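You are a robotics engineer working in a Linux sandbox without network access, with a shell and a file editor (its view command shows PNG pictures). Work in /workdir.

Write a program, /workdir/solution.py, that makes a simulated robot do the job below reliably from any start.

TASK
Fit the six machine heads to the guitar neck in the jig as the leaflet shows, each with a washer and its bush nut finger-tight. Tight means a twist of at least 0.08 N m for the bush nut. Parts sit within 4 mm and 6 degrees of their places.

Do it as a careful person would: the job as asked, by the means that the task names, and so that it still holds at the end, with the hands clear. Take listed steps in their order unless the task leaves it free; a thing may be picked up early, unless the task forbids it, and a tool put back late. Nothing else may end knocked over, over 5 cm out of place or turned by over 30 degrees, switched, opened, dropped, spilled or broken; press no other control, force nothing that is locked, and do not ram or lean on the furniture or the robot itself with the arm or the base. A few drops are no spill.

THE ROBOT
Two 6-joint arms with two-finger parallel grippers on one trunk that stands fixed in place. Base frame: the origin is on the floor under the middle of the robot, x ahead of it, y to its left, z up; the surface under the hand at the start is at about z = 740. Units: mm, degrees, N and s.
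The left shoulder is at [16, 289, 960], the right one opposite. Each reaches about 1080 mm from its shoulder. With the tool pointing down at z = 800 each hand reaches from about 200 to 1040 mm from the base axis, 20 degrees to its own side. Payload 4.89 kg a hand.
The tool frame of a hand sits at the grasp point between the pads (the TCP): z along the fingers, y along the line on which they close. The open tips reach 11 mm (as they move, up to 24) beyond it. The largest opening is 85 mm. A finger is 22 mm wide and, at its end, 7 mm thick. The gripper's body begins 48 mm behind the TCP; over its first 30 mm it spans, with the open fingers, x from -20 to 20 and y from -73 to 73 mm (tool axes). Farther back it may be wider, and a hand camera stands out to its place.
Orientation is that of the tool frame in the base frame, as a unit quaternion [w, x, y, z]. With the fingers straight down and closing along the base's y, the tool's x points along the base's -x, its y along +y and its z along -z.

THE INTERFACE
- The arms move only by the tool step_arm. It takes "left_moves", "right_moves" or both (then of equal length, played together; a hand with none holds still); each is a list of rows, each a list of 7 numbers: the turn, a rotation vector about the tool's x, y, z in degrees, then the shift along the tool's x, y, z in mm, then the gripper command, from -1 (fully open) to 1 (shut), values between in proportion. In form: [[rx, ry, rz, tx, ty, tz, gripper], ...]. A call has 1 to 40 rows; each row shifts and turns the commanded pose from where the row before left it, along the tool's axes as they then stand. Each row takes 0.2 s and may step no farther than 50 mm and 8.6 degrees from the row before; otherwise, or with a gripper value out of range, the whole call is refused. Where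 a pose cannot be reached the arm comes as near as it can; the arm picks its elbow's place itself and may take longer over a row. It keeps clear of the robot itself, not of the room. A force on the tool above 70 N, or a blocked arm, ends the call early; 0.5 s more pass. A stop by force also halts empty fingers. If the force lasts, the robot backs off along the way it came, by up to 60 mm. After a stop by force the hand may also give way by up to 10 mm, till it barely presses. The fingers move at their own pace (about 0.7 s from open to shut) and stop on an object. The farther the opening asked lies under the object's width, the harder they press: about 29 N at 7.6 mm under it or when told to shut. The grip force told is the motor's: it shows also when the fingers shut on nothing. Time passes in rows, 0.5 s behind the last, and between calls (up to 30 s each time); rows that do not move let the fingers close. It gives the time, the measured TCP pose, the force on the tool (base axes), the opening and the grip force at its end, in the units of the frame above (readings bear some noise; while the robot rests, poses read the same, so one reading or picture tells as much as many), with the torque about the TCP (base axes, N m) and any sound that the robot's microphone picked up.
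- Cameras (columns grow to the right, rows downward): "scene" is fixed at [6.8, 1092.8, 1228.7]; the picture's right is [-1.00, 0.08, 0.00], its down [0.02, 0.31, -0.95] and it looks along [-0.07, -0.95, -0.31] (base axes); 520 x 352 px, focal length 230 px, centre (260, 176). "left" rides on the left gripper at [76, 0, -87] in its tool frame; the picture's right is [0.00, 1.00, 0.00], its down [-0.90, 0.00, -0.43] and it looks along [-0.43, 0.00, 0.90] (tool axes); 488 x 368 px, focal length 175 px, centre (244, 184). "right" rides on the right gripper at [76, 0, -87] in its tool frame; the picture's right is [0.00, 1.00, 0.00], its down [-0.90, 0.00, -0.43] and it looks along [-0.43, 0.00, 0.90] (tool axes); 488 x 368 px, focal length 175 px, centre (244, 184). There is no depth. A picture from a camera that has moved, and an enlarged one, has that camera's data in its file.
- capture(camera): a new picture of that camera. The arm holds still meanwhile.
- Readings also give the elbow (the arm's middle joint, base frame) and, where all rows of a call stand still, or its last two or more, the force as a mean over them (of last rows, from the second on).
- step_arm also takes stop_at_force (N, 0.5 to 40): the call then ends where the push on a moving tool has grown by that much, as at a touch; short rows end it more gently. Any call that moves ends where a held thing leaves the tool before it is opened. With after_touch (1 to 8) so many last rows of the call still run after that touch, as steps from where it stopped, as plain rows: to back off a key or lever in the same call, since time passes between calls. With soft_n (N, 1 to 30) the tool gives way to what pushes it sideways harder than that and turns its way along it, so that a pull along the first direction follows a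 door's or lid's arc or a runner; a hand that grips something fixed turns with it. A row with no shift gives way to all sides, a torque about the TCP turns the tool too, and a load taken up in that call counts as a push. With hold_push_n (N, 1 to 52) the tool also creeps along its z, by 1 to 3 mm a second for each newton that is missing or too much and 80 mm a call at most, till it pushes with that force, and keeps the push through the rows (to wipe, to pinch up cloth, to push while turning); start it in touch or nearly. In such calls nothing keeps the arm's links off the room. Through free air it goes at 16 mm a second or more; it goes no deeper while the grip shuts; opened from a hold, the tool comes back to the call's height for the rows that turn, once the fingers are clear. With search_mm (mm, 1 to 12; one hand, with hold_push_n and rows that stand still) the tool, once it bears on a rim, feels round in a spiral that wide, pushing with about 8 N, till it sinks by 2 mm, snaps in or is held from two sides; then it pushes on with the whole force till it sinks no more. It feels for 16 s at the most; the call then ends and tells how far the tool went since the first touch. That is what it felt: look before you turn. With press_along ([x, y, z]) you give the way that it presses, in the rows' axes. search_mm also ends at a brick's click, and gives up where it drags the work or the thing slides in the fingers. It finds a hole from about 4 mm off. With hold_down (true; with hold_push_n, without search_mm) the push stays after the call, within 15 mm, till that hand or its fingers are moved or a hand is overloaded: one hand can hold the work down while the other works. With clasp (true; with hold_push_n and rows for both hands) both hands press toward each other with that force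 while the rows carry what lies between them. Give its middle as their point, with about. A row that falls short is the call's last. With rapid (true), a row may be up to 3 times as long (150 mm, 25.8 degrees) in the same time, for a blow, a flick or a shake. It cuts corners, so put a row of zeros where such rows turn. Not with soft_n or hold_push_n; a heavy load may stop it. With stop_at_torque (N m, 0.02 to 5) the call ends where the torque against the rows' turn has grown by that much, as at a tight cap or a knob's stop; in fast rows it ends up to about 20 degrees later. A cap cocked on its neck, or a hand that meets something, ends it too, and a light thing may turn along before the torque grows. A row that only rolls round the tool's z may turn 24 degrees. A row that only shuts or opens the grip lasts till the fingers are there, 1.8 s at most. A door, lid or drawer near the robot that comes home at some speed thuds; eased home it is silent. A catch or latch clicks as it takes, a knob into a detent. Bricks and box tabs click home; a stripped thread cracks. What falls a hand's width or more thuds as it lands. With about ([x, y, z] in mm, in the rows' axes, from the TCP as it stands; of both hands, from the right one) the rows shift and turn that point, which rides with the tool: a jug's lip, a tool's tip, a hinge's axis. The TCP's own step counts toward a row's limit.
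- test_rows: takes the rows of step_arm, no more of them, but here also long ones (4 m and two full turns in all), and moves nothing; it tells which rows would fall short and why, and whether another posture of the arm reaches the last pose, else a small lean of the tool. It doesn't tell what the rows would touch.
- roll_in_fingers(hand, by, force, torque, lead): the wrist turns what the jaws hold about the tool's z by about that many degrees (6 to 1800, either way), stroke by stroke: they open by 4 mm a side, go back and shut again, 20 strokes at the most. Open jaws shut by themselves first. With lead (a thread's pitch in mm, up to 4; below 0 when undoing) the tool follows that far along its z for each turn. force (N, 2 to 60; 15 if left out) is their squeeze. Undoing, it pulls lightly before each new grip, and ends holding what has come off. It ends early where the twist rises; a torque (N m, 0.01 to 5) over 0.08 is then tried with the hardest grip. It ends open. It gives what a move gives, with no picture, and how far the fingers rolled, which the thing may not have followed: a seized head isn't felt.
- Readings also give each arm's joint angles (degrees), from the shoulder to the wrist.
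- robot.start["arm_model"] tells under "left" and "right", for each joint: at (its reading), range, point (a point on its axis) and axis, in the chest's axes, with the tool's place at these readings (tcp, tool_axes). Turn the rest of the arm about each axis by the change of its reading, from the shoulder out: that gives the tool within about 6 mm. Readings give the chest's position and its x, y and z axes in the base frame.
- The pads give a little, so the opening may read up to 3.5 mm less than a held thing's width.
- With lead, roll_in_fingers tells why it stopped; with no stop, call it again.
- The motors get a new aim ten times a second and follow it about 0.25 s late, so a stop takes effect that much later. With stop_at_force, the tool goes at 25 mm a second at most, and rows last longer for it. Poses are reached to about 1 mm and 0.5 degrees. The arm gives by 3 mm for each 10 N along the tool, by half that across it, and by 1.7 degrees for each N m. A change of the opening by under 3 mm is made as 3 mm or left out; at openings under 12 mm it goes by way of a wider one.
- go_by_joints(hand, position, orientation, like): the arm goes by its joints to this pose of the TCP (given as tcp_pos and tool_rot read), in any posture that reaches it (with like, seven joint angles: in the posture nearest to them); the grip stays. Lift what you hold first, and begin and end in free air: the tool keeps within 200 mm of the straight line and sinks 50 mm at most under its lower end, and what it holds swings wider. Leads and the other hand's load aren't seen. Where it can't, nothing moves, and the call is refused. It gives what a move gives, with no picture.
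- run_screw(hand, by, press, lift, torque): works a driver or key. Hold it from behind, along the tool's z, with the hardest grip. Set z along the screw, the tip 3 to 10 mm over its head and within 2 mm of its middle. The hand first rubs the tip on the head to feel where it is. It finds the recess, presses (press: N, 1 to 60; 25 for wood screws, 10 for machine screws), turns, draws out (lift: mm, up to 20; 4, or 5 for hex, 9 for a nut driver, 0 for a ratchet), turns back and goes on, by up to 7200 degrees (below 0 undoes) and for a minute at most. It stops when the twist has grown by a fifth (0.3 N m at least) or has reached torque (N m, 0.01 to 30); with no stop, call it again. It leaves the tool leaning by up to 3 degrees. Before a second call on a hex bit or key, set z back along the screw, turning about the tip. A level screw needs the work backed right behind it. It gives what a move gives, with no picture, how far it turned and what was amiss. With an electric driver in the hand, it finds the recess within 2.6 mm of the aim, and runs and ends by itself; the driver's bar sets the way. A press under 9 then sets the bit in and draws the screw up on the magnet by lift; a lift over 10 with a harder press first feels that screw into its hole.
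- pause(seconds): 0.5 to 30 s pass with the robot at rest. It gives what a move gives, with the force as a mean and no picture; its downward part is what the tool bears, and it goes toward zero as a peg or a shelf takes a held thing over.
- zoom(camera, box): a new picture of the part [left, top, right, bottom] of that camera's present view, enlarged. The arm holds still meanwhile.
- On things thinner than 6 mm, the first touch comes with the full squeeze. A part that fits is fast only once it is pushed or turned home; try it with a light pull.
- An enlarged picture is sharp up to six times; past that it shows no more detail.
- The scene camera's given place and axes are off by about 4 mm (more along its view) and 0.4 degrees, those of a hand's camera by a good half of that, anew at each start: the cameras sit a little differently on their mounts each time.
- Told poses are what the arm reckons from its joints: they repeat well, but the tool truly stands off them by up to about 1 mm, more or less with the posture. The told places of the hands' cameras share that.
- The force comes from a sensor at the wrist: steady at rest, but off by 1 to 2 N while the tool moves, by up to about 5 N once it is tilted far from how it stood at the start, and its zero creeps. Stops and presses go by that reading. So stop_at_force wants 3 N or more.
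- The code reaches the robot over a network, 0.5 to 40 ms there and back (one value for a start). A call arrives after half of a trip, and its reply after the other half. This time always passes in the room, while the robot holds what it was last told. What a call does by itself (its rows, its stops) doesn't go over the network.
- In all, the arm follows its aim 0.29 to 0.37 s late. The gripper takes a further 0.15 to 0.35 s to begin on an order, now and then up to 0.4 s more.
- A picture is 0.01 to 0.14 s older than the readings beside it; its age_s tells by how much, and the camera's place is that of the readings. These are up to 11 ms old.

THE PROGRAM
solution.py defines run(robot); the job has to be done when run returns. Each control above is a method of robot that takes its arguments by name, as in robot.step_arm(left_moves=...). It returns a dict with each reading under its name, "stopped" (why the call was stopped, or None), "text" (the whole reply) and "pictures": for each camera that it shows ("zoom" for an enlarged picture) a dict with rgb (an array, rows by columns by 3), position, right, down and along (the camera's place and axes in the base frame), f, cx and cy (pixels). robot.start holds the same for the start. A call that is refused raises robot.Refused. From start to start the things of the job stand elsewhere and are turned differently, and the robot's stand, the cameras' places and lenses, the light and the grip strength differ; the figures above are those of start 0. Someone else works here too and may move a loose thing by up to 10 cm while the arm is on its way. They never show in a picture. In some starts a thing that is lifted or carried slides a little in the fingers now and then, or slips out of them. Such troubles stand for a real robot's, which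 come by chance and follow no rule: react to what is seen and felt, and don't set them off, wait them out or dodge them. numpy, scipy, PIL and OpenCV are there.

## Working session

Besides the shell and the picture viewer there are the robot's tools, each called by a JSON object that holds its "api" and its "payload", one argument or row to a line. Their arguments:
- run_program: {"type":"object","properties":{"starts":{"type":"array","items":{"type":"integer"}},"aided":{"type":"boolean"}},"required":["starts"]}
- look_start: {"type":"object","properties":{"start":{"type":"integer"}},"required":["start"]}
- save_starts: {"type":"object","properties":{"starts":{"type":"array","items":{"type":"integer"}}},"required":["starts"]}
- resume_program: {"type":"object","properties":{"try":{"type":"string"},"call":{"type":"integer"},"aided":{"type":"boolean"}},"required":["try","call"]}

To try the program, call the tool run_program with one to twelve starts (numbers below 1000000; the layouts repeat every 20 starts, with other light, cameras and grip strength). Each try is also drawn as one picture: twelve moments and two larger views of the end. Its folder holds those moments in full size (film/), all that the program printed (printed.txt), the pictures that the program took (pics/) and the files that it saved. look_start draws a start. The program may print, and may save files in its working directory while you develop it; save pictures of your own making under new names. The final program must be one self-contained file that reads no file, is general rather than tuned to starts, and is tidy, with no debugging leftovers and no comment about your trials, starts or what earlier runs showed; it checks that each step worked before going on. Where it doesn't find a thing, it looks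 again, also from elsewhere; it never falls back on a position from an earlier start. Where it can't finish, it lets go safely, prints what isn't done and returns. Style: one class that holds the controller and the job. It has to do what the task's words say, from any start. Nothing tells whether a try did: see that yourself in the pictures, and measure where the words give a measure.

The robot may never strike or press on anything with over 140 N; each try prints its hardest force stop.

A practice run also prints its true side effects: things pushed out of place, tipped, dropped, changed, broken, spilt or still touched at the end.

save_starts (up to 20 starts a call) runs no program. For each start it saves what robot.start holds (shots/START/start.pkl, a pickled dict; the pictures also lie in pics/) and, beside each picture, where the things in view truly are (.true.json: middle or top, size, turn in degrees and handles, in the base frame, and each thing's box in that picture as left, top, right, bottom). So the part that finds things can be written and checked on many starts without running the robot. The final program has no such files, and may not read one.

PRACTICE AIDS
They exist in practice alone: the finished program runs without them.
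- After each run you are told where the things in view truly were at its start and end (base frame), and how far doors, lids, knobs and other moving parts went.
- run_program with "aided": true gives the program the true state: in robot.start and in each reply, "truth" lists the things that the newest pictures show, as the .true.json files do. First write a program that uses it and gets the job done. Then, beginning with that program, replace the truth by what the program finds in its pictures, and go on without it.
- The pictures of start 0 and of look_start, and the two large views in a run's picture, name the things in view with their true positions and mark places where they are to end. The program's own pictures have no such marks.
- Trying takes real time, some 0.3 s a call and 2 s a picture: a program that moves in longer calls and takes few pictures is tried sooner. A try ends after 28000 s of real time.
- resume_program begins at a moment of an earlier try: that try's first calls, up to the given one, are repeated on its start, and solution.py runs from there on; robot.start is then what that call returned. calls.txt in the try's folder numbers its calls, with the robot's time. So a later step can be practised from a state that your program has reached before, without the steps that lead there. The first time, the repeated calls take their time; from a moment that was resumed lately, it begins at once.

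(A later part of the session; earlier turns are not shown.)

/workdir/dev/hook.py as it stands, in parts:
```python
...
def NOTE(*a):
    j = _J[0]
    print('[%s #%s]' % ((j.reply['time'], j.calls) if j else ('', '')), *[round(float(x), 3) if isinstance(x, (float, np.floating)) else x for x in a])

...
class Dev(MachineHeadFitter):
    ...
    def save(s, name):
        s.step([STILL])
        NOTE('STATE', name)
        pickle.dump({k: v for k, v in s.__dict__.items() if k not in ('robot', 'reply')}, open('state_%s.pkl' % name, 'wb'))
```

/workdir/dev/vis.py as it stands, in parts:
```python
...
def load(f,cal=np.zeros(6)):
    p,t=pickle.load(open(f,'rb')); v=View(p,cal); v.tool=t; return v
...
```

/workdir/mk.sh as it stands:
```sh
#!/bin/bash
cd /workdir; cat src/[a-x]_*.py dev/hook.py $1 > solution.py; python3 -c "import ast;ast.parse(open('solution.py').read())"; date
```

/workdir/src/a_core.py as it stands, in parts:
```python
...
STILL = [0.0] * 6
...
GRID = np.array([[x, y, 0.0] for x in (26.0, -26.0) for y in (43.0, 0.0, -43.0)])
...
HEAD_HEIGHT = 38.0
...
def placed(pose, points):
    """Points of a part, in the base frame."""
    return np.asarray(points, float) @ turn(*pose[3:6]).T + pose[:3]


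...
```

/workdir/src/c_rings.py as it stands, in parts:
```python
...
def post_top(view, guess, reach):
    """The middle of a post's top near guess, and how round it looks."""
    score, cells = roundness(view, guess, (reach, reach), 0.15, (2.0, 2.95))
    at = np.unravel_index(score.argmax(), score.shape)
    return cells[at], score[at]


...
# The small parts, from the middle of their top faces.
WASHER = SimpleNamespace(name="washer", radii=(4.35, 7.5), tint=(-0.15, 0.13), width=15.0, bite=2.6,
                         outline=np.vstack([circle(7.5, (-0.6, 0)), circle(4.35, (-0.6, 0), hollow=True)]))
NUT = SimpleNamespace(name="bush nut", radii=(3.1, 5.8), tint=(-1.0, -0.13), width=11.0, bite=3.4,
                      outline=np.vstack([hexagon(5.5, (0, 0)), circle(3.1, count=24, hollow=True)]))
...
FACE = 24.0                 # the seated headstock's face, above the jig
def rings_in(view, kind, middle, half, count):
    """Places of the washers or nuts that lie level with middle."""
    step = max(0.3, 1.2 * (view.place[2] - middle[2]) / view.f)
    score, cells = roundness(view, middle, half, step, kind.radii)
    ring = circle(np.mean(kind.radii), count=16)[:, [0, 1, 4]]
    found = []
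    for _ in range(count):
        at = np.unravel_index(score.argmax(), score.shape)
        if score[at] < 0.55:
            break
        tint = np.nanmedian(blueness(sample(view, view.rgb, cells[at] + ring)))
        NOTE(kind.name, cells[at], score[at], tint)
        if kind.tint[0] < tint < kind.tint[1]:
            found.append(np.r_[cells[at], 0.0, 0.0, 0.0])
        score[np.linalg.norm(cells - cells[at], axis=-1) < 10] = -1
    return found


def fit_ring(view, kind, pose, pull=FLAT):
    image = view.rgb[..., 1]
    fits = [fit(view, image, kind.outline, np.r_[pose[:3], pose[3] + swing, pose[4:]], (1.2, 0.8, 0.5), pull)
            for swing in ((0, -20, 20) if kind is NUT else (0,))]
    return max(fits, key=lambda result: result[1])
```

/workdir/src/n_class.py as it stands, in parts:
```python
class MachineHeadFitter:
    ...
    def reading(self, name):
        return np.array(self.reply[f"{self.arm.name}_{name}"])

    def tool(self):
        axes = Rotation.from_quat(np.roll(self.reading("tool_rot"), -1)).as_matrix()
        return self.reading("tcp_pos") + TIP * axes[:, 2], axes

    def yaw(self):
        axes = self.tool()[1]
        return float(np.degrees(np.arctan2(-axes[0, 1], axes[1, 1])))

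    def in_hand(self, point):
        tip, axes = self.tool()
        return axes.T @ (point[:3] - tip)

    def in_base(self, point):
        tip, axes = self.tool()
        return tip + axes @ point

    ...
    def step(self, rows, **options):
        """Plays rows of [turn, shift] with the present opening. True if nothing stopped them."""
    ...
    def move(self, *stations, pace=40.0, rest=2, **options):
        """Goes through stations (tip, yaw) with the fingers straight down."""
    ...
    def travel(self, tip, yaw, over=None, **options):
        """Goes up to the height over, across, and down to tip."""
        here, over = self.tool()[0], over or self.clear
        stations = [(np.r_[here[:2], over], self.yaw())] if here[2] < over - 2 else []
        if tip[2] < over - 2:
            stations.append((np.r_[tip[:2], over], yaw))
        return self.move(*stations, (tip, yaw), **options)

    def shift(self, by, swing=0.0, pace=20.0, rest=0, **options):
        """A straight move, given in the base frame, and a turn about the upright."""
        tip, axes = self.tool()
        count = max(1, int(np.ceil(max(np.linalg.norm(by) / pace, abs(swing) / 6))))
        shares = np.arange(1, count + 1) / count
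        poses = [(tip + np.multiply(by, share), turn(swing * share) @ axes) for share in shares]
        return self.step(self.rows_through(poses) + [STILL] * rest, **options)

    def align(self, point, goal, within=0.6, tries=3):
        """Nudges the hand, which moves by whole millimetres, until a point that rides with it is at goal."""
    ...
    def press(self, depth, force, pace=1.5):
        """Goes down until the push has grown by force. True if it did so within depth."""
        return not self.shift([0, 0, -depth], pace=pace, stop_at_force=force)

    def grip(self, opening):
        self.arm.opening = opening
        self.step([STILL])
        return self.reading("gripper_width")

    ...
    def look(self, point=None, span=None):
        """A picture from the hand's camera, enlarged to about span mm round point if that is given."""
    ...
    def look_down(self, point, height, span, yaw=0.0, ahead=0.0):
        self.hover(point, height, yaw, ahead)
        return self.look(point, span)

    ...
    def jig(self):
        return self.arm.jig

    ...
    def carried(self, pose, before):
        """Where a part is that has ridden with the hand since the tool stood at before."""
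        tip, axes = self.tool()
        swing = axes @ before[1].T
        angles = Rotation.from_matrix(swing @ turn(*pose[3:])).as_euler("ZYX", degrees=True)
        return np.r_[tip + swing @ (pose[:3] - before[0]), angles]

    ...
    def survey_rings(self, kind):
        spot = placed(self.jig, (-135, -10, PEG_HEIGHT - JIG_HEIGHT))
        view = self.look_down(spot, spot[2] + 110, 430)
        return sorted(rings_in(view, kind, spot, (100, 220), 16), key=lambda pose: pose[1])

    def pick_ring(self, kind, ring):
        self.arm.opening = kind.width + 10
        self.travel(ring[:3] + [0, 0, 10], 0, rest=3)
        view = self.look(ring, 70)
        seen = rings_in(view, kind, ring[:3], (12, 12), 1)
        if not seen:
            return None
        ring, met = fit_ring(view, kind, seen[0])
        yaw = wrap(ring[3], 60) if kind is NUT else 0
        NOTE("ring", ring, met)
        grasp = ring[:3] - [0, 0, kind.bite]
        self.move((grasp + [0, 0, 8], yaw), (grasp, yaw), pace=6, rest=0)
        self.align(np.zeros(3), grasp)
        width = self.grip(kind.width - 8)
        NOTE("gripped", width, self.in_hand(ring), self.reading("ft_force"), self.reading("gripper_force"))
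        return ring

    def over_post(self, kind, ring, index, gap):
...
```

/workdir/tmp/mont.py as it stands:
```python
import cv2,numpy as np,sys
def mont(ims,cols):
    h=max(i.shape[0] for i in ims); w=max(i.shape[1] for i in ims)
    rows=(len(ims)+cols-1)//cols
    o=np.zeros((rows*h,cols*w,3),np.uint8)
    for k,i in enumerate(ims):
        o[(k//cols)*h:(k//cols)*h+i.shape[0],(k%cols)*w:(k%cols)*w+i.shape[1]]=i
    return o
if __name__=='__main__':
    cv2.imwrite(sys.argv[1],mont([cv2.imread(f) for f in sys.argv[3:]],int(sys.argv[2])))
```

```bash
cd /workdir && cat dev/hook.py dev/m1.py dev/off.py dev/sheet.py; ls runs/012_start0 | head -100
```

```text
import pickle, time, sys
np.set_printoptions(precision=2, suppress=True, linewidth=200)
_J = [None]
def NOTE(*a):
    j = _J[0]
    print('[%s #%s]' % ((j.reply['time'], j.calls) if j else ('', '')), *[round(float(x), 3) if isinstance(x, (float, np.floating)) else x for x in a])

class Spy:
    def __init__(s, r, job): s._r = r; s._j = job
    def __getattr__(s, n):
        a = getattr(s._r, n)
        if n in ('start', 'Refused'): return a
        def f(**k):
            out = a(**k); s._j.calls += 1
            if out.get('stopped') and 'as much as was asked' not in out['stopped']: print('   STOP', n, out['stopped'])
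            extra = [l for l in out['text'].split('\n') if not l.startswith(('time', 'left_', 'right_', 'chest', 'right joints', 'left joints', 'stopped'))]
            if extra and n not in ('zoom', 'capture'): print('   TEXT', n, ' | '.join(extra))
            return out
        return f

class Dev(MachineHeadFitter):
    def __init__(s, robot, state=None):
        s.calls = 0
        if 'right' not in robot.start.get('pictures', {}) or 'left' not in robot.start['pictures']:
            robot.start['pictures'] = {h: dict(f=175.1, rgb=np.zeros((368, 488, 3))) for h in ('left', 'right')}
        super().__init__(Spy(robot, s)); _J[0] = s
        if state: s.__dict__.update(pickle.load(open(state, 'rb')))
    def view_of(s, picture):
        v = super().view_of(picture)
        who = sys._getframe(2).f_code.co_name
        if who == 'look_down': who = sys._getframe(3).f_code.co_name
        d = dict(vars(v)); d['rgb'] = cv2.imencode('.png', picture['rgb'])[1]; d['balance'] = s.arm.balance; d['tool'] = s.tool(); d['jig'] = s.jig
        pickle.dump(d, open('v%03d_%s.pkl' % (s.calls, who), 'wb'))
        return v
    def save(s, name):
        s.step([STILL])
        NOTE('STATE', name)
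        pickle.dump({k: v for k, v in s.__dict__.items() if k not in ('robot', 'reply')}, open('state_%s.pkl' % name, 'wb'))
def run(robot):
    j = Dev(robot)
    j.set_up(); j.save('cal'); j.fit_heads(); j.save('heads'); j.fit_neck(); j.use(j.left); j.save('neck')
    W = j.survey_rings(WASHER); N = j.survey_rings(NUT)
    j.fit_washer(W[0], 0); j.save('w0')
    j.fit_nut(N[0], 0)
import sys,pickle,json,glob,os
sys.path.insert(0,'/workdir/tmp')
from mont import mont
for _f in sorted(glob.glob('/workdir/src/[a-m]_*.py')): exec(open(_f).read())
np.set_printoptions(precision=3,suppress=True,linewidth=200)
def mkview(p,tcp=None,mount=np.zeros(6),gain=1):
    U,_,Vt=np.linalg.svd(np.column_stack([p['right'],p['down'],p['along']])); A=U@Vt
    place=np.array(p['position'],float) if tcp is None else np.array(tcp)+A@CAMERA_AXES.T@CAMERA_PLACE
    return remounted(SimpleNamespace(rgb=(p['rgb']*gain).astype(np.float32),f=p['f'],centre=np.array([p['cx'],p['cy']])-0.5,told_place=place,told_axes=A),mount)
def loadv(f,mount=np.zeros(6)):
    p,t=pickle.load(open(f,'rb')); return mkview(p,t[0],mount)
def draw(view,outline,pose,s=1,im=None,col=(0,0,255)):
    if im is None: im=cv2.resize(np.clip(view.rgb[...,::-1],0,255).astype(np.uint8),None,fx=s,fy=s,interpolation=cv2.INTER_CUBIC)
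    eye=(view.place-pose[:3])@turn(*pose[3:]); facing=((eye[:2]-outline[:,:2])*outline[:,2:4]).sum(1)>0
    P=np.column_stack([outline[:,:2],np.where(facing,outline[:,4],outline[:,5])])
    for u in project(view,placed(pose,P)): cv2.circle(im,tuple(int(a) for a in ((u+.5)*s)),1 if s>1 else 0,col,-1)
    return im
def NOTE(*a): pass
def lv(f):
    d=pickle.load(open(f,'rb')); d['rgb']=(cv2.imdecode(d['rgb'],-1)*d['balance']).astype(np.float32); return SimpleNamespace(**d)
def u8(v,name=''):
    im=np.ascontiguousarray(np.clip(v.rgb[...,::-1],0,255).astype(np.uint8)); cv2.putText(im,name,(4,14),0,0.5,(0,255,255),1); return im
exec(open('/workdir/dev/off.py').read())
out,cols,sc=sys.argv[1],int(sys.argv[2]),float(sys.argv[3])
ims=[]
for f in sys.argv[4:]:
    v=lv(f); v.rgb=cv2.resize(v.rgb,None,fx=sc,fy=sc,interpolation=cv2.INTER_AREA); ims.append(u8(v,f.split('/')[-2][:3]+' '+os.path.basename(f)[:-4]))
cv2.imwrite(out,mont(ims,cols))
calls.txt
film
film.png
pics
printed.txt
solution.py
state_cal.pkl
state_heads.pkl
state_neck.pkl
state_w0.pkl
v003_find_jig.pkl
v007_calibrate.pkl
v009_calibrate.pkl
v011_calibrate.pkl
v013_calibrate.pkl
v015_calibrate.pkl
v018_find_jig.pkl
v022_calibrate.pkl
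v024_calibrate.pkl
v026_calibrate.pkl
v028_calibrate.pkl
v030_calibrate.pkl
v033_survey_heads.pkl
v035_survey_heads.pkl
v037_pick_head.pkl
v041_seat_head.pkl
v046_seat_head.pkl
v048_pick_head.pkl
v052_seat_head.pkl
v058_seat_head.pkl
v060_pick_head.pkl
v064_seat_head.pkl
v072_seat_head.pkl
v074_pick_head.pkl
v078_seat_head.pkl
v084_seat_head.pkl
v086_pick_head.pkl
v090_seat_head.pkl
v095_seat_head.pkl
v098_pick_head.pkl
v103_seat_head.pkl
v109_seat_head.pkl
v112_find_neck.pkl
v114_see_fingerboard.pkl
v118_see_fingerboard.pkl
v120_see_fingerboard.pkl
v122_see_fingerboard.pkl
v124_see_fingerboard.pkl
v126_see_fingerboard.pkl
v128_see_fingerboard.pkl
v132_see_fingerboard.pkl
v136_survey_rings.pkl
v138_survey_rings.pkl
v140_pick_ring.pkl
v145_over_post.pkl
v157_fit_washer.pkl
v160_pick_ring.pkl
v165_over_post.pkl
v168_fit_nut.pkl
v170_fit_nut.pkl
v172_fit_nut.pkl
```

```bash
cd /workdir && python3 dev/sheet.py tmp/s.png 3 1.0 runs/012_start0/v1{36,40,45,57,60,65,68,70,72}_*.pkl; sed -n '/STATE neck/,$p' runs/012_start0/printed.txt | cut -c1-260; sed -n '134,175p' runs/012_start0/calls.txt | cut -c1-250
```

```text
[224.9 #134] STATE neck
[228.9 #136] washer [391.6  128.31 757.4 ] 0.958 -0.004
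[228.9 #136] washer [392.77  44.88 757.4 ] 0.942 -0.003
[228.9 #136] washer [392.77 -38.55 757.4 ] 0.941 -0.004
[228.9 #136] washer [392.77   2.58 757.4 ] 0.929 -0.004
[228.9 #136] washer [391.6   86.01 757.4 ] 0.928 0.005
[228.9 #136] washer [392.77 -80.86 757.4 ] 0.924 0.002
[228.9 #136] washer [425.67  86.01 757.4 ] 0.903 -0.192
[228.9 #136] washer [425.67  44.88 757.4 ] 0.89 -0.15
[228.9 #136] washer [425.67 128.31 757.4 ] 0.887 -0.136
[228.9 #136] washer [425.67 -38.55 757.4 ] 0.877 -0.16
[228.9 #136] washer [425.67   2.58 757.4 ] 0.873 -0.106
[228.9 #136] washer [425.67 -80.86 757.4 ] 0.853 -0.192
[228.9 #136] washer [505.58 111.86 757.4 ] 0.564 -0.278
[230.5 #138] bush nut [426.11   2.97 757.4 ] 0.955 -0.191
[230.5 #138] bush nut [426.11  45.24 757.4 ] 0.95 -0.225
[230.5 #138] bush nut [426.11 128.61 757.4 ] 0.945 -0.199
[230.5 #138] bush nut [426.11 -39.31 757.4 ] 0.94 -0.245
[230.5 #138] bush nut [426.11 -80.4  757.4 ] 0.922 -0.281
[230.5 #138] bush nut [426.11  86.34 757.4 ] 0.92 -0.316
[230.5 #138] bush nut [392.06  45.24 757.4 ] 0.892 0.02
[230.5 #138] bush nut [392.06  86.34 757.4 ] 0.888 0.031
[230.5 #138] bush nut [392.06 127.44 757.4 ] 0.868 -0.0
[230.5 #138] bush nut [392.06   2.97 757.4 ] 0.861 0.012
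[230.5 #138] bush nut [392.06 -38.13 757.4 ] 0.858 0.013
[230.5 #138] bush nut [393.23 -80.4  757.4 ] 0.844 0.016
[230.5 #138] bush nut [505.96 112.17 757.4 ] 0.65 -0.249
[230.5 #138] bush nut [491.87 130.96 757.4 ] 0.645 -0.225
[230.5 #138] bush nut [507.13  26.45 757.4 ] 0.564 -0.197
[233.2 #140] washer [391.47 -80.96 757.4 ] 0.973 -0.032
[233.2 #140] ring [391.75 -81.06 757.4   -2.06  -0.     0.  ] 1.0
[234.7 #141] align [-0.   -0.41 -0.1 ]
[235.9 #142] gripped 1.1 [ 0.25  0.64 -0.3 ] [-0.3 -2.3  4.3] 10.0
[240.5 #145] held [ 2.77  1.21 -0.3 ] [  -2.52    0.58   -0.   -329.21   -0.     -0.  ] 0.312 post [-1.1 -0.2  0. ] 0.51 1.1
[241.8 #146] align [ 0.06  0.5  -1.21]
[242.6 #147] align [-0.24  0.45 -1.11]
[243.4 #148] align [-0.99  0.45 -0.7 ]
[245.6 #150] align [-0.39  0.35 -6.39]
[246.5 #151] align [-0.39  0.45 -6.29]
[247.3 #152] align [-0.44  0.4  -6.19]
[249.2 #154] down [ 1.64 -0.51 -0.51] [29.25 41.12 37.2 ] [-0.3  0.4  4.3]
[252.4 #157] washer at [ 0.68 -0.09  0.   89.15  0.    0.  ] 0.302 post [1.15 0.25 0.  ]
[253.3 #158] STATE w0
[256.5 #160] bush nut [425.91 -72.8  757.4 ] 0.824 -0.488
[256.5 #160] ring [425.86 -72.83 757.4    0.05  -0.    -0.  ] 0.903
[258.4 #161] align [-0.29 -0.14  0.6 ]
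[259.6 #162] gripped 10.8 [ 0.42 -0.15 -4.  ] [ 0.6  0.5 -0.1] 19.4
[264.1 #165] held [ 0.17  0.02 -4.  ] [ 0.25  0.17 -0.    0.26 -0.    0.  ] 0.778 post [-0.95 -0.05  0.  ] 0.517 10.8
[265.2 #166] align [-0.3  -0.26 -0.1 ]
[268.2 #167] down [ 0.5   0.16 -3.2 ] [25.48 43.15 34.8 ] [0.3 0.3 0.6] [-0.06  0.05  0.02]
   TEXT roll_in_fingers fingers rolled: 1070.0 | strokes: 7
[330.8 #169] rolled [ 1.16  0.   -4.7 ] [26.15 42.99 33.3 ] -169.788 18.5 [ 0.7 -0.1 -0.2] [0.04 0.11 0.  ]
134 224.9 s step_arm
135 228.9 s step_arm
136 228.9 s zoom
137 230.5 s step_arm
138 230.5 s zoom
139 233.2 s step_arm
140 233.2 s zoom
141 234.7 s step_arm
142 235.9 s step_arm
143 237.1 s step_arm
144 240.5 s step_arm
145 240.6 s zoom
146 241.8 s step_arm
147 242.6 s step_arm
148 243.4 s step_arm
149 244.2 s step_arm
150 245.6 s step_arm
151 246.5 s step_arm
152 247.3 s step_arm
153 248.1 s step_arm
154 249.2 s step_arm
155 250.4 s step_arm
156 252.4 s step_arm
157 252.4 s zoom
158 253.3 s step_arm
159 256.5 s step_arm
160 256.5 s zoom
161 258.4 s step_arm
162 259.6 s step_arm
163 260.8 s step_arm
164 264.1 s step_arm
165 264.1 s zoom
166 265.2 s step_arm
167 268.2 s step_arm
168 268.3 s zoom
169 330.8 s roll_in_fingers
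170 330.8 s zoom
171 336.9 s step_arm
172 336.9 s zoom
```

View /workdir/tmp/s.png

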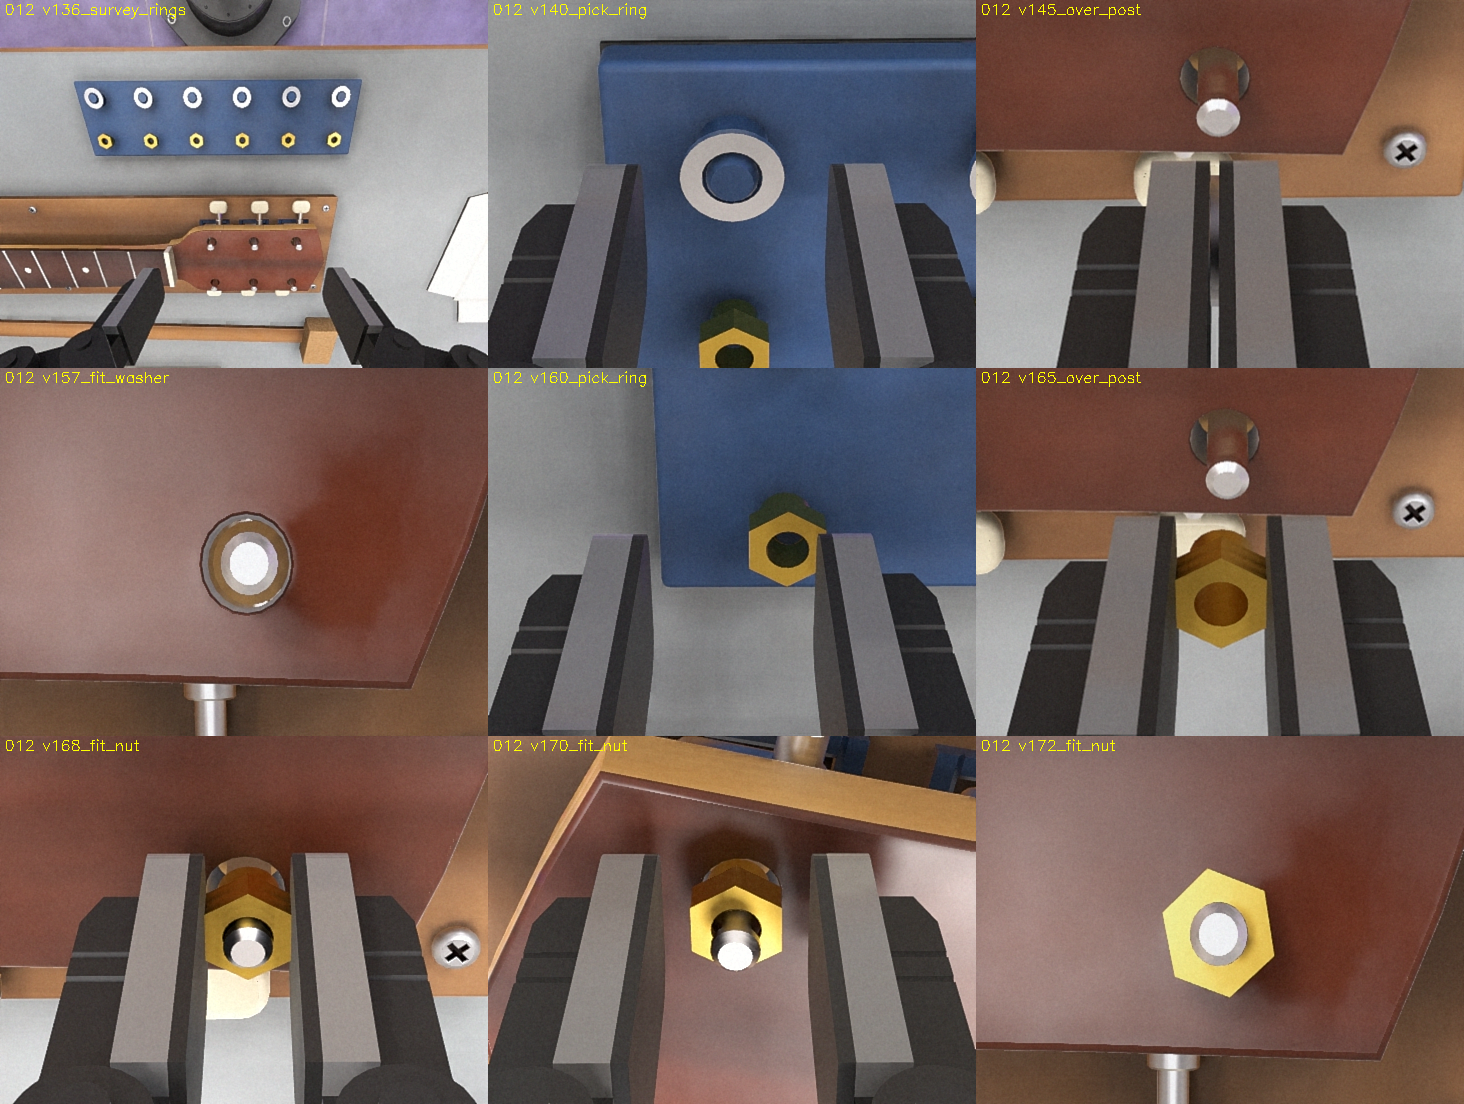

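```bash
cd /workdir && sed -i 's/tint=(-0.15, 0.13)/tint=(-0.07, 0.13)/; s/tint=(-1.0, -0.13)/tint=(-1.0, -0.08)/; s/if score\[at\] < 0.55:/if score[at] < 0.72:/' src/c_rings.py && cat > dev/m3.py <<'E'
def run(robot):
    j = Dev(robot, '/workdir/runs/012_start0/state_neck.pkl')
    W = j.survey_rings(WASHER)
    for ring, (bite, opening) in zip(W, [(2.6, 13), (4, 13), (5.5, 13), (4, 11), (5.5, 9), (1.6, 13)]):
        j.arm.opening = 22.0
        j.travel(ring[:3] + [0, 0, 10], 0, rest=3)
        view = j.look(ring, 70)
        seen = rings_in(view, WASHER, ring[:3], (14, 14), 1)
        if not seen: continue
        ring, met = fit_ring(view, WASHER, seen[0])
        grasp = ring[:3] - [0, 0, bite]
        j.move((grasp + [0, 0, 8], 0), (grasp, 0), pace=6, rest=0)
        j.align(np.zeros(3), grasp)
        NOTE('before', bite, opening, j.in_hand(ring), j.reading("ft_force"))
        j.look(ring, 50)
        width = j.grip(opening)
        NOTE("gripped", width, j.in_hand(ring), j.reading("ft_force"), j.reading("gripper_force"))
        j.look(ring, 50)
        b = j.tool()
        j.shift([0, 0, 8], pace=3, rest=2)
        NOTE("lifted", j.reading("gripper_width"), j.reading("ft_force"), j.reading("gripper_force"))
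        j.look(j.carried(ring, b), 50)
        j.shift([0, 0, -8], pace=3, rest=2)
        j.grip(22.0)
        j.shift([0, 0, 14])
E
./mk.sh dev/m3.py
```

```text
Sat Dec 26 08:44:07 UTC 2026
```

{"api": "resume_program", "payload": {
  "try": "012_start0",
  "call": 134
}}

```text
start 0: the program ran to its end; ended at 295 s after 69 calls; force stops 0; side effects: none; picture: runs/013_start0/film.png
truly, at the start (base frame, mm): guitar neck middle [692.0, -105.0, 779.0], turned -92.0 degrees; machine head middle [386.0, -199.0, 759.0], turned 177.0 degrees; washer middle [392.0, 129.0, 757.0], turned -90.0 degrees; machine head middle [440.0, -165.0, 759.0], turned 153.0 degrees; washer middle [392.0, 87.0, 757.0], turned -90.0 degrees; machine head middle [397.0, -285.0, 759.0], turned -164.0 degrees; washer middle [392.0, 45.0, 757.0], turned -90.0 degrees; machine head middle [409.0, -471.0, 759.0], turned -40.0 degrees; washer middle [392.0, 3.0, 757.0], turned -90.0 degrees; machine head middle [415.0, -347.0, 759.0], turned 95.0 degrees; washer middle [392.0, -39.0, 757.0], turned -90.0 degrees; machine head middle [434.0, -399.0, 759.0], turned 82.0 degrees; washer middle [392.0, -81.0, 757.0], turned -90.0 degrees; bush nut middle [426.0, 129.0, 753.0], turned -90.0 degrees; bush nut middle [426.0, 87.0, 753.0], turned -90.0 degrees; bush nut middle [426.0, 45.0, 753.0], turned -90.0 degrees
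truly, at the end (base frame, mm): guitar neck middle [547.0, -181.0, 777.0], turned -90.0 degrees; machine head middle [508.0, 101.0, 771.0], turned 90.0 degrees; washer middle [392.0, 129.0, 757.0], turned -90.0 degrees; machine head middle [508.0, 58.0, 771.0], turned 90.0 degrees; washer middle [392.0, 87.0, 757.0], turned -90.0 degrees; machine head middle [586.0, 98.0, 771.0], turned -90.0 degrees; washer middle [392.0, 45.0, 757.0], turned -90.0 degrees; machine head middle [586.0, 12.0, 771.0], turned -90.0 degrees; washer middle [392.0, 3.0, 757.0], turned -90.0 degrees; washer middle [392.0, -39.0, 757.0], turned -90.0 degrees; machine head middle [586.0, 55.0, 771.0], turned -90.0 degrees; washer middle [392.0, -81.0, 757.0], turned -90.0 degrees; bush nut middle [426.0, 129.0, 753.0], turned -90.0 degrees; bush nut middle [426.0, 87.0, 753.0], turned -90.0 degrees; bush nut middle [426.0, 45.0, 753.0], turned -90.0 degrees; bush nut middle [426.0, 3.0, 753.0], turned -90.0 degrees
[228.9 #136] washer [392.62  86.72 757.4 ] 0.953 -0.001
[228.9 #136] washer [392.62   3.43 757.4 ] 0.951 -0.005
[228.9 #136] washer [392.62 -38.8  757.4 ] 0.945 -0.005
[228.9 #136] washer [392.62  44.49 757.4 ] 0.943 -0.005
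[228.9 #136] washer [392.62 -79.86 757.4 ] 0.935 -0.005
[228.9 #136] washer [392.62 128.95 757.4 ] 0.934 -0.005
[228.9 #136] washer [425.46  86.72 757.4 ] 0.887 -0.202
[228.9 #136] washer [425.46  44.49 757.4 ] 0.886 -0.149
[228.9 #136] washer [426.64 -38.8  757.4 ] 0.881 -0.168
[228.9 #136] washer [426.64   3.43 757.4 ] 0.878 -0.152
[228.9 #136] washer [425.46 128.95 757.4 ] 0.873 -0.159
[228.9 #136] washer [426.64 -81.03 757.4 ] 0.834 -0.169
[231.7 #138] washer [391.42 -81.06 757.4 ] 0.98 -0.032
[233.2 #139] align [0.43 0.23 0.2 ]
[233.2 #139] before 2.6 13 [-0.43  0.23 -2.8 ] [0.8 0.6 0.6]
[235.2 #141] gripped 14.7 [-0.43 -0.06 -2.8 ] [ 0.4  0.5 -0.2] 17.7
[236.9 #143] lifted 14.7 [0.7 0.4 0.1] 17.5
[243.2 #149] washer [391.42 -38.8  757.4 ] 0.968 -0.028
[245.1 #150] align [ 0.37 -0.28 -0.5 ]
[245.1 #150] before 4 13 [-0.36 -0.31 -3.5 ] [0.5 0.3 0.7]
[246.3 #152] gripped 14.7 [-0.36 -0.21 -3.5 ] [0.3 0.3 0.8] 16.4
[248.0 #154] lifted 14.7 [0.4 0.5 0. ] 15.3
[253.9 #160] washer [391.42   2.83 757.4 ] 0.975 -0.028
[255.8 #161] align [ 0.1  -0.25  0.4 ]
[255.8 #161] before 5.5 13 [-0.09 -0.23 -5.9 ] [0.6 0.8 0.3]
[257.2 #163] gripped 14.7 [ 0.01 -0.23 -5.9 ] [0.3 0.7 0. ] 15.8
[258.9 #165] lifted 14.7 [ 0.8  0.8 -0.1] 16.0
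[264.8 #171] washer [391.42  45.09 757.4 ] 0.974 -0.007
[266.7 #172] align [-0.03  0.06  0.2 ]
[266.7 #172] before 4 11 [ 0.03  0.07 -4.2 ] [0.3 0.1 0.1]
[268.1 #174] gripped 14.7 [ 0.03  0.07 -4.2 ] [0.3 0.3 0.3] 14.9
[269.8 #176] lifted 14.7 [0.5 0.5 0.3] 15.4
[275.7 #182] washer [391.12  87.02 757.4 ] 0.973 -0.026
[277.6 #183] align [-0.19 -0.06  0.7 ]
[278.4 #184] align [-0.09 -0.26 -0.7 ]
[278.4 #184] before 5.5 9 [ 0.09 -0.25 -4.8 ] [ 0.5 -0.2 -0.6]
[279.7 #186] gripped 14.7 [-0.01 -0.25 -4.7 ] [ 0.3 -0.3 -0.2] 17.2
[281.4 #188] lifted 14.7 [ 0.7  0.3 -0.4] 16.3
[287.2 #194] washer [391.12 128.95 757.4 ] 0.977 -0.026
[288.7 #195] align [-0.37 -0.19 -0.  ]
[288.7 #195] before 1.6 13 [ 0.37 -0.2  -1.6 ] [ 0.1  0.4 -0.1]
[290.0 #197] gripped 12.8 [ 0.42  0.21 -0.8 ] [0.1 0.5 1.9] 0.1
[291.7 #199] lifted 12.8 [0.5 0.2 0.3] 0.0
```

```bash
cd /workdir && python3 dev/sheet.py tmp/s.png 6 0.6 $(ls runs/013_start0/v*_run.pkl)
```

```text
(no output)
```

View /workdir/tmp/s.png

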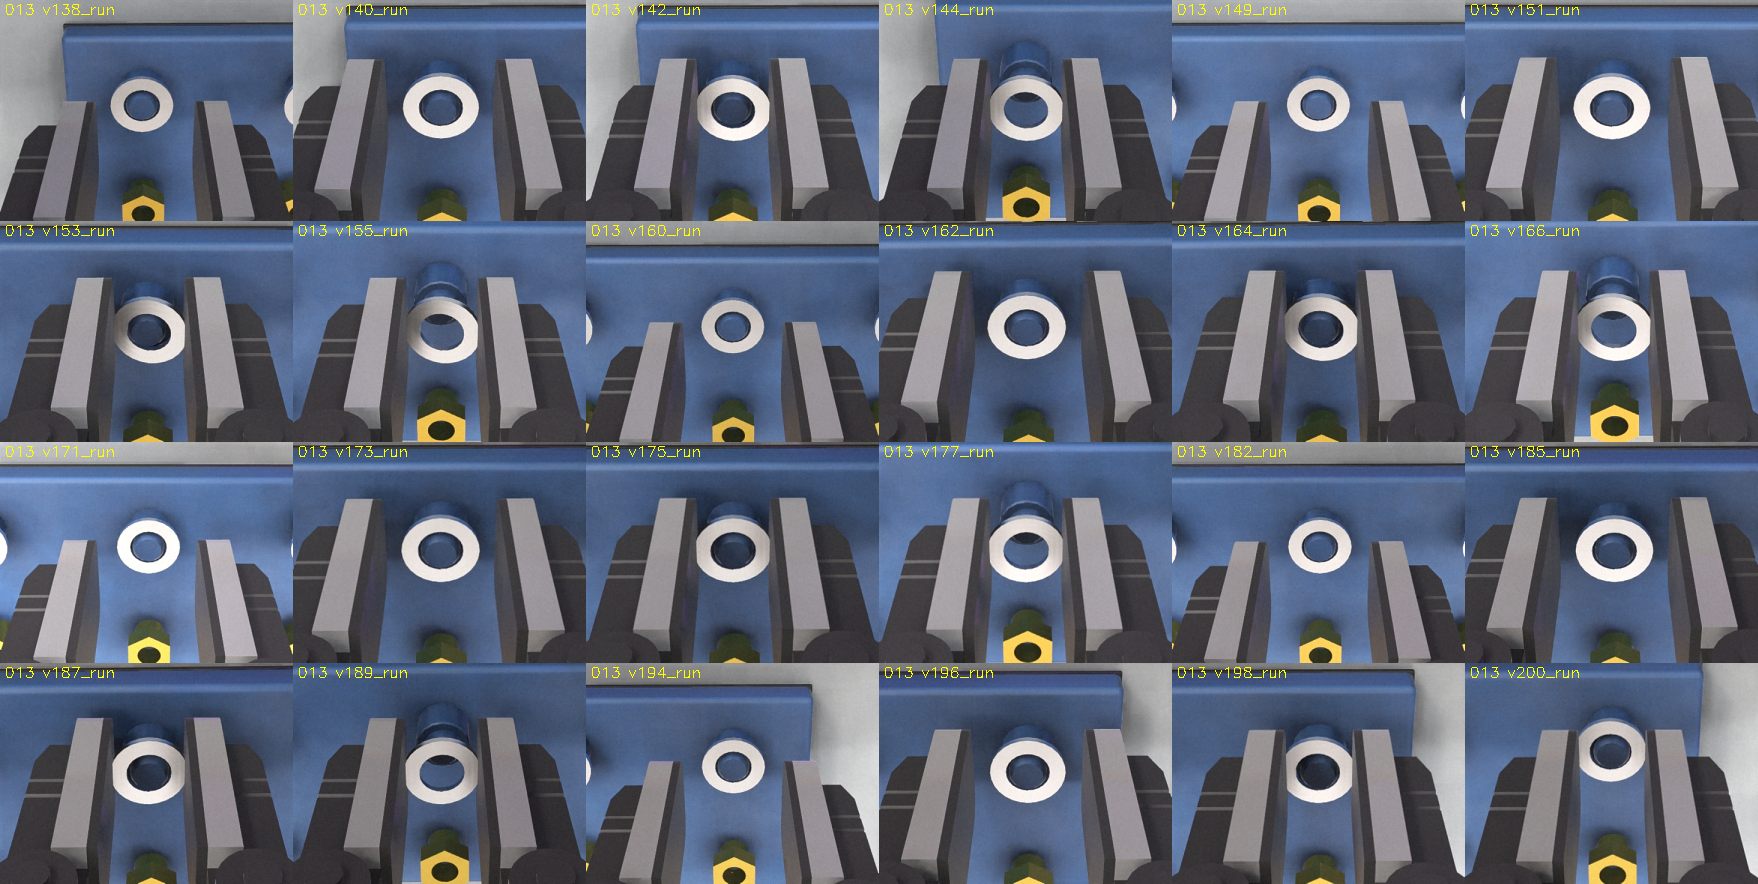

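```bash
cd /workdir && python3 - <<'E'
import json,glob
f=sorted(glob.glob('shots/0/pics/*.true.json'))
print(f)
d=json.load(open(f[0]))
t=d['things'] if isinstance(d,dict) else d
seen=set()
for x in t:
    if x['name'] not in seen: print(x); seen.add(x['name'])
E
cat > dev/truth.py <<'E'

def TRUTH(j, at, tag=''):
    out = j.robot.capture(camera=j.arm.name)
    t = out.get('truth') or []
    if isinstance(t, dict): t = t.get('things', [])
    for x in t:
        c = np.array(x.get('centre', x.get('middle', [0, 0, 0])), float)
        if np.linalg.norm(c[:2] - at[:2]) < 17 and 'neck' not in x['name']:
            NOTE('   TRUTH', tag, x['name'], c - j.jig[:3], x.get('yaw'), x.get('size'))
E
cat > dev/m4.py <<'E'
def put_washer(j, ring, index, off):
    ring = j.pick_ring(WASHER, ring)
    point, top = j.over_post(WASHER, ring, index, 3)
    top = placed(j.jig, GRID[index] + [0, 0, HEAD_HEIGHT])
    j.shift([0, 0, -4], pace=3)
    j.align(point, top - [0, 0, 1] + off)
    j.step([STILL] * 2)
    view = j.look(top, 45)
    seen, met = fit_ring(view, WASHER, np.r_[j.in_base(point), 0, 0, 0])
    NOTE('level', seen[:3] - top, met, 'post', post_top(view, top, 3)[0] - top)
    j.press(14, 4)
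    NOTE("down", j.in_base(point) - top, j.tool()[0] - j.jig[:3], j.reading("ft_force"))
    j.look(top - [0, 0, 10], 45)
    TRUTH(j, top, 'held')
    j.grip(20.0)
    view = j.look_down(top, j.clear, 50)
    face = np.r_[top[:2], j.jig[2] + FACE + 1.2, 0, 0, 0]
    seen, met = fit_ring(view, WASHER, face)
    NOTE("washer at", seen - face, met, "post", post_top(view, top, 3)[0] - top)
    TRUTH(j, top, 'let go')

def run(robot):
    j = Dev(robot, '/workdir/runs/012_start0/state_neck.pkl')
    W = j.survey_rings(WASHER)
    for i, off in enumerate([(0, 0, 0), (0, 0, 0), (0, 0, 0), (0.5, 0, 0), (0, 1, 0), (-1, 0, 0)]):
        put_washer(j, W[i], i, np.array(off))
    j.save('washers')
    ring = j.pick_ring(NUT, j.survey_rings(NUT)[0])
    point, top = j.over_post(NUT, ring, 0, 12)
    j.press(26, 5)
    NOTE("down", j.in_base(point) - j.jig[:3], j.reading("ft_force"))
    TRUTH(j, top, 'down')
    j.step([STILL] * 4, hold_push_n=5)
    NOTE("pushed", j.in_base(point) - j.jig[:3], j.reading("ft_force"))
    TRUTH(j, top, 'pushed')
    j.look(j.tool()[0], 50)
    j.save('nut_on')
    for _ in range(3):
        j.reply = j.robot.roll_in_fingers(hand=j.arm.name, by=1800, force=15, torque=0.15, lead=0.75)
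        print(j.reply['text'])
        NOTE("rolled", j.in_base(point) - j.jig[:3], j.yaw())
        TRUTH(j, top, 'rolled')
        j.look(j.tool()[0], 50)
E
sed -i 's/width=15.0, bite=2.6/width=15.0, bite=4.3/' src/c_rings.py; sed -i 's/width = self.grip(kind.width - 8)/width = self.grip(kind.width - (8 if kind is NUT else 3))/' src/n_class.py; sed -i 's#dev/hook.py \$1#dev/hook.py dev/truth.py $1#' mk.sh; ./mk.sh dev/m4.py
```

```text
['shots/0/pics/000_left.true.json', 'shots/0/pics/000_right.true.json', 'shots/0/pics/000_scene.true.json']
{'name': 'guitar neck', 'centre': [692.0, -105.0, 779.0], 'size': [625.0, 80.0, 27.0], 'yaw': -92.0, 'tilt': 0, 'foot_top_z': [766.0, 793.0], 'box': [0, 197, 288, 234]}
{'name': 'machine head', 'centre': [386.0, -199.0, 759.0], 'size': [27.0, 47.0, 38.0], 'yaw': 177.0, 'tilt': 0, 'foot_top_z': [740.0, 778.0], 'box': [17, 24, 58, 49]}
{'name': 'washer', 'centre': [392.0, 129.0, 757.0], 'size': [15.0, 15.0, 1.0], 'yaw': -90.0, 'tilt': 0, 'foot_top_z': [756.0, 757.0], 'box': [248, 32, 258, 45]}
{'name': 'bush nut', 'centre': [426.0, 129.0, 753.0], 'size': [11.0, 13.0, 10.0], 'yaw': -90.0, 'tilt': 0, 'foot_top_z': [748.0, 757.0], 'box': [249, 61, 257, 71]}
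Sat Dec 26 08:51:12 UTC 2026
```

{"api": "resume_program", "payload": {
  "try": "012_start0",
  "call": 134,
  "aided": true
}}

```text
start 0: the program ran to its end; ended at 411 s after 149 calls; force stops 0; side effects: mh gear2 is still touched; picture: runs/014_start0/film.png
truly, at the start (base frame, mm): guitar neck middle [692.0, -105.0, 779.0], turned -92.0 degrees; machine head middle [386.0, -199.0, 759.0], turned 177.0 degrees; washer middle [392.0, 129.0, 757.0], turned -90.0 degrees; machine head middle [440.0, -165.0, 759.0], turned 153.0 degrees; washer middle [392.0, 87.0, 757.0], turned -90.0 degrees; machine head middle [397.0, -285.0, 759.0], turned -164.0 degrees; washer middle [392.0, 45.0, 757.0], turned -90.0 degrees; machine head middle [409.0, -471.0, 759.0], turned -40.0 degrees; washer middle [392.0, 3.0, 757.0], turned -90.0 degrees; machine head middle [415.0, -347.0, 759.0], turned 95.0 degrees; washer middle [392.0, -39.0, 757.0], turned -90.0 degrees; machine head middle [434.0, -399.0, 759.0], turned 82.0 degrees; washer middle [392.0, -81.0, 757.0], turned -90.0 degrees; bush nut middle [426.0, 129.0, 753.0], turned -90.0 degrees; bush nut middle [426.0, 87.0, 753.0], turned -90.0 degrees; bush nut middle [426.0, 45.0, 753.0], turned -90.0 degrees
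truly, at the end (base frame, mm): guitar neck middle [547.0, -180.0, 777.0], turned -90.0 degrees; machine head middle [507.0, 101.0, 771.0], turned 90.0 degrees; washer middle [521.0, 14.0, 778.0], turned -88.0 degrees; machine head middle [507.0, 58.0, 771.0], turned 90.0 degrees; washer middle [521.0, 57.0, 778.0], turned -91.0 degrees; machine head middle [586.0, 99.0, 771.0], turned -90.0 degrees; washer middle [522.0, 99.0, 778.0], turned -90.0 degrees; machine head middle [586.0, 12.0, 771.0], turned -90.0 degrees; washer middle [574.0, 13.0, 778.0], turned -92.0 degrees; machine head middle [507.0, 15.0, 771.0], turned 90.0 degrees; washer middle [573.0, 57.0, 778.0], turned -89.0 degrees; machine head middle [586.0, 55.0, 771.0], turned -90.0 degrees; washer middle [600.0, 153.0, 741.0], turned 168.0 degrees; bush nut middle [573.0, 100.0, 782.0], turned 98.0 degrees; peg board middle [409.0, 24.0, 749.0], turned -90.0 degrees; white parts box lid flap middle [552.0, 315.0, 741.0], turned to 0.0 degrees (shut 90.0, open 0.0)
truly, parts that move: white parts box right back ear turns from 90 (shut) to 0 (open) degrees: 0 at the start, 0 to 0 on the way, 0 at the end; white parts box right side turns from 90 (shut) to 0 (open) degrees: -0 at the start, -0 to -0 on the way, -0 at the end; white parts box right lid wing turns from 90 (shut) to 0 (open) degrees: 0 at the start, 0 to 0 on the way, 0 at the end; white parts box lid flap turns from 90 (shut) to 0 (open) degrees: 0 at the start, 0 to 0 on the way, 0 at the end; white parts box lid turns from 90 (shut) to 0 (open) degrees: 0 at the start, 0 to 0 on the way, 0 at the end; white parts box left lid wing turns from 90 (shut) to 0 (open) degrees: 0 at the start, 0 to 0 on the way, 0 at the end; white parts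 box back wall turns from 90 (shut) to 0 (open) degrees: -0 at the start, -0 to -0 on the way, -0 at the end
 TRUTH rolled washer [24.05 44.22 33.9 ] 3.0 [15.0, 15.0, 1.0]
[394.1 #276]    TRUTH rolled bush nut [26.05 39.22 33.9 ] 99.0 [11.0, 13.0, 10.0]
   STOP roll_in_fingers the grip shut on nothing
   TEXT roll_in_fingers fingers rolled: 10.0 | strokes: 1
time: 408.3
left_tcp_pos: [573.3, 101.4, 813.9]
left_tool_rot: [-0.001, 0.032, 0.999, -0.001]
left_ft_force: [0.8, 0.9, 0.4]
left_mean force: [0.18, 0.05, 1.99]
left_torque: [-0.08, 0.12, -0.01]
left_gripper_width: 0.0
left_gripper_force: 23.3
left_joint angles: [19.0, 29.4, 0.0, 104.9, 134.3, 89.9, 15.3]
left_elbow: [254.8, 345.0, 1330.2]
right_tcp_pos: [429.0, -520.6, 1013.2]
right_tool_rot: [-0.001, 0.0, 1.0, 0.001]
right_ft_force: [0.2, 0.4, 0.4]
right_mean force: [0.21, 0.47, 0.29]
right_torque: [-0.06, 0.02, -0.02]
right_gripper_width: 66.0
right_gripper_force: 0.1
right_joint angles: [-35.8, -15.9, 0.0, 122.7, 106.7, 89.9, -35.7]
right_elbow: [-30.9, -346.0, 1369.1]
chest position: [-0.1, 0.1, 960.0]
chest axes: [[1.0, 0.0, 0.0], [0.0, 1.0, 0.0], [0.0, 0.0, 1.0]]
fingers rolled: 10.0
strokes: 1
stopped: the grip shut on nothing
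[408.3 #278] rolled [26.89 44.61 41.6 ] -3.669
[408.3 #279]    TRUTH rolled machine head [39.05 42.22 18.9 ] -90.0 [27.0, 47.0, 38.0]
[408.3 #279]    TRUTH rolled bush nut [26.05 43.22 29.9 ] 98.0 [11.0, 13.0, 10.0]
   STOP roll_in_fingers the jaws are shut, and hold nothing
   TEXT roll_in_fingers fingers rolled: 0.0 | strokes: 0
time: 410.5
left_tcp_pos: [573.3, 101.4, 813.9]
left_tool_rot: [-0.001, 0.032, 0.999, -0.001]
left_ft_force: [0.5, 0.6, 0.2]
left_mean force: [0.6, 0.76, 0.37]
left_torque: [-0.05, 0.08, 0.0]
left_gripper_width: 0.0
left_gripper_force: 23.3
left_joint angles: [19.0, 29.4, 0.0, 104.9, 134.3, 89.9, 15.3]
left_elbow: [254.8, 345.0, 1330.2]
right_tcp_pos: [429.0, -520.6, 1013.2]
right_tool_rot: [-0.001, 0.0, 1.0, 0.001]
right_ft_force: [0.1, 0.6, 0.6]
right_mean force: [0.2, 0.46, 0.3]
right_torque: [-0.09, 0.01, -0.01]
right_gripper_width: 66.0
right_gripper_force: 0.0
right_joint angles: [-35.8, -15.9, 0.0, 122.7, 106.7, 89.9, -35.7]
right_elbow: [-30.9, -346.0, 1369.1]
chest position: [-0.1, 0.1, 960.0]
chest axes: [[1.0, 0.0, 0.0], [0.0, 1.0, 0.0], [0.0, 0.0, 1.0]]
fingers rolled: 0.0
strokes: 0
stopped: the jaws are shut, and hold nothing
[410.5 #281] rolled [26.89 44.61 41.6 ] -3.669
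[410.5 #282]    TRUTH rolled machine head [39.05 42.22 18.9 ] -90.0 [27.0, 47.0, 38.0]
[410.5 #282]    TRUTH rolled bush nut [26.05 43.22 29.9 ] 98.0 [11.0, 13.0, 10.0]
```

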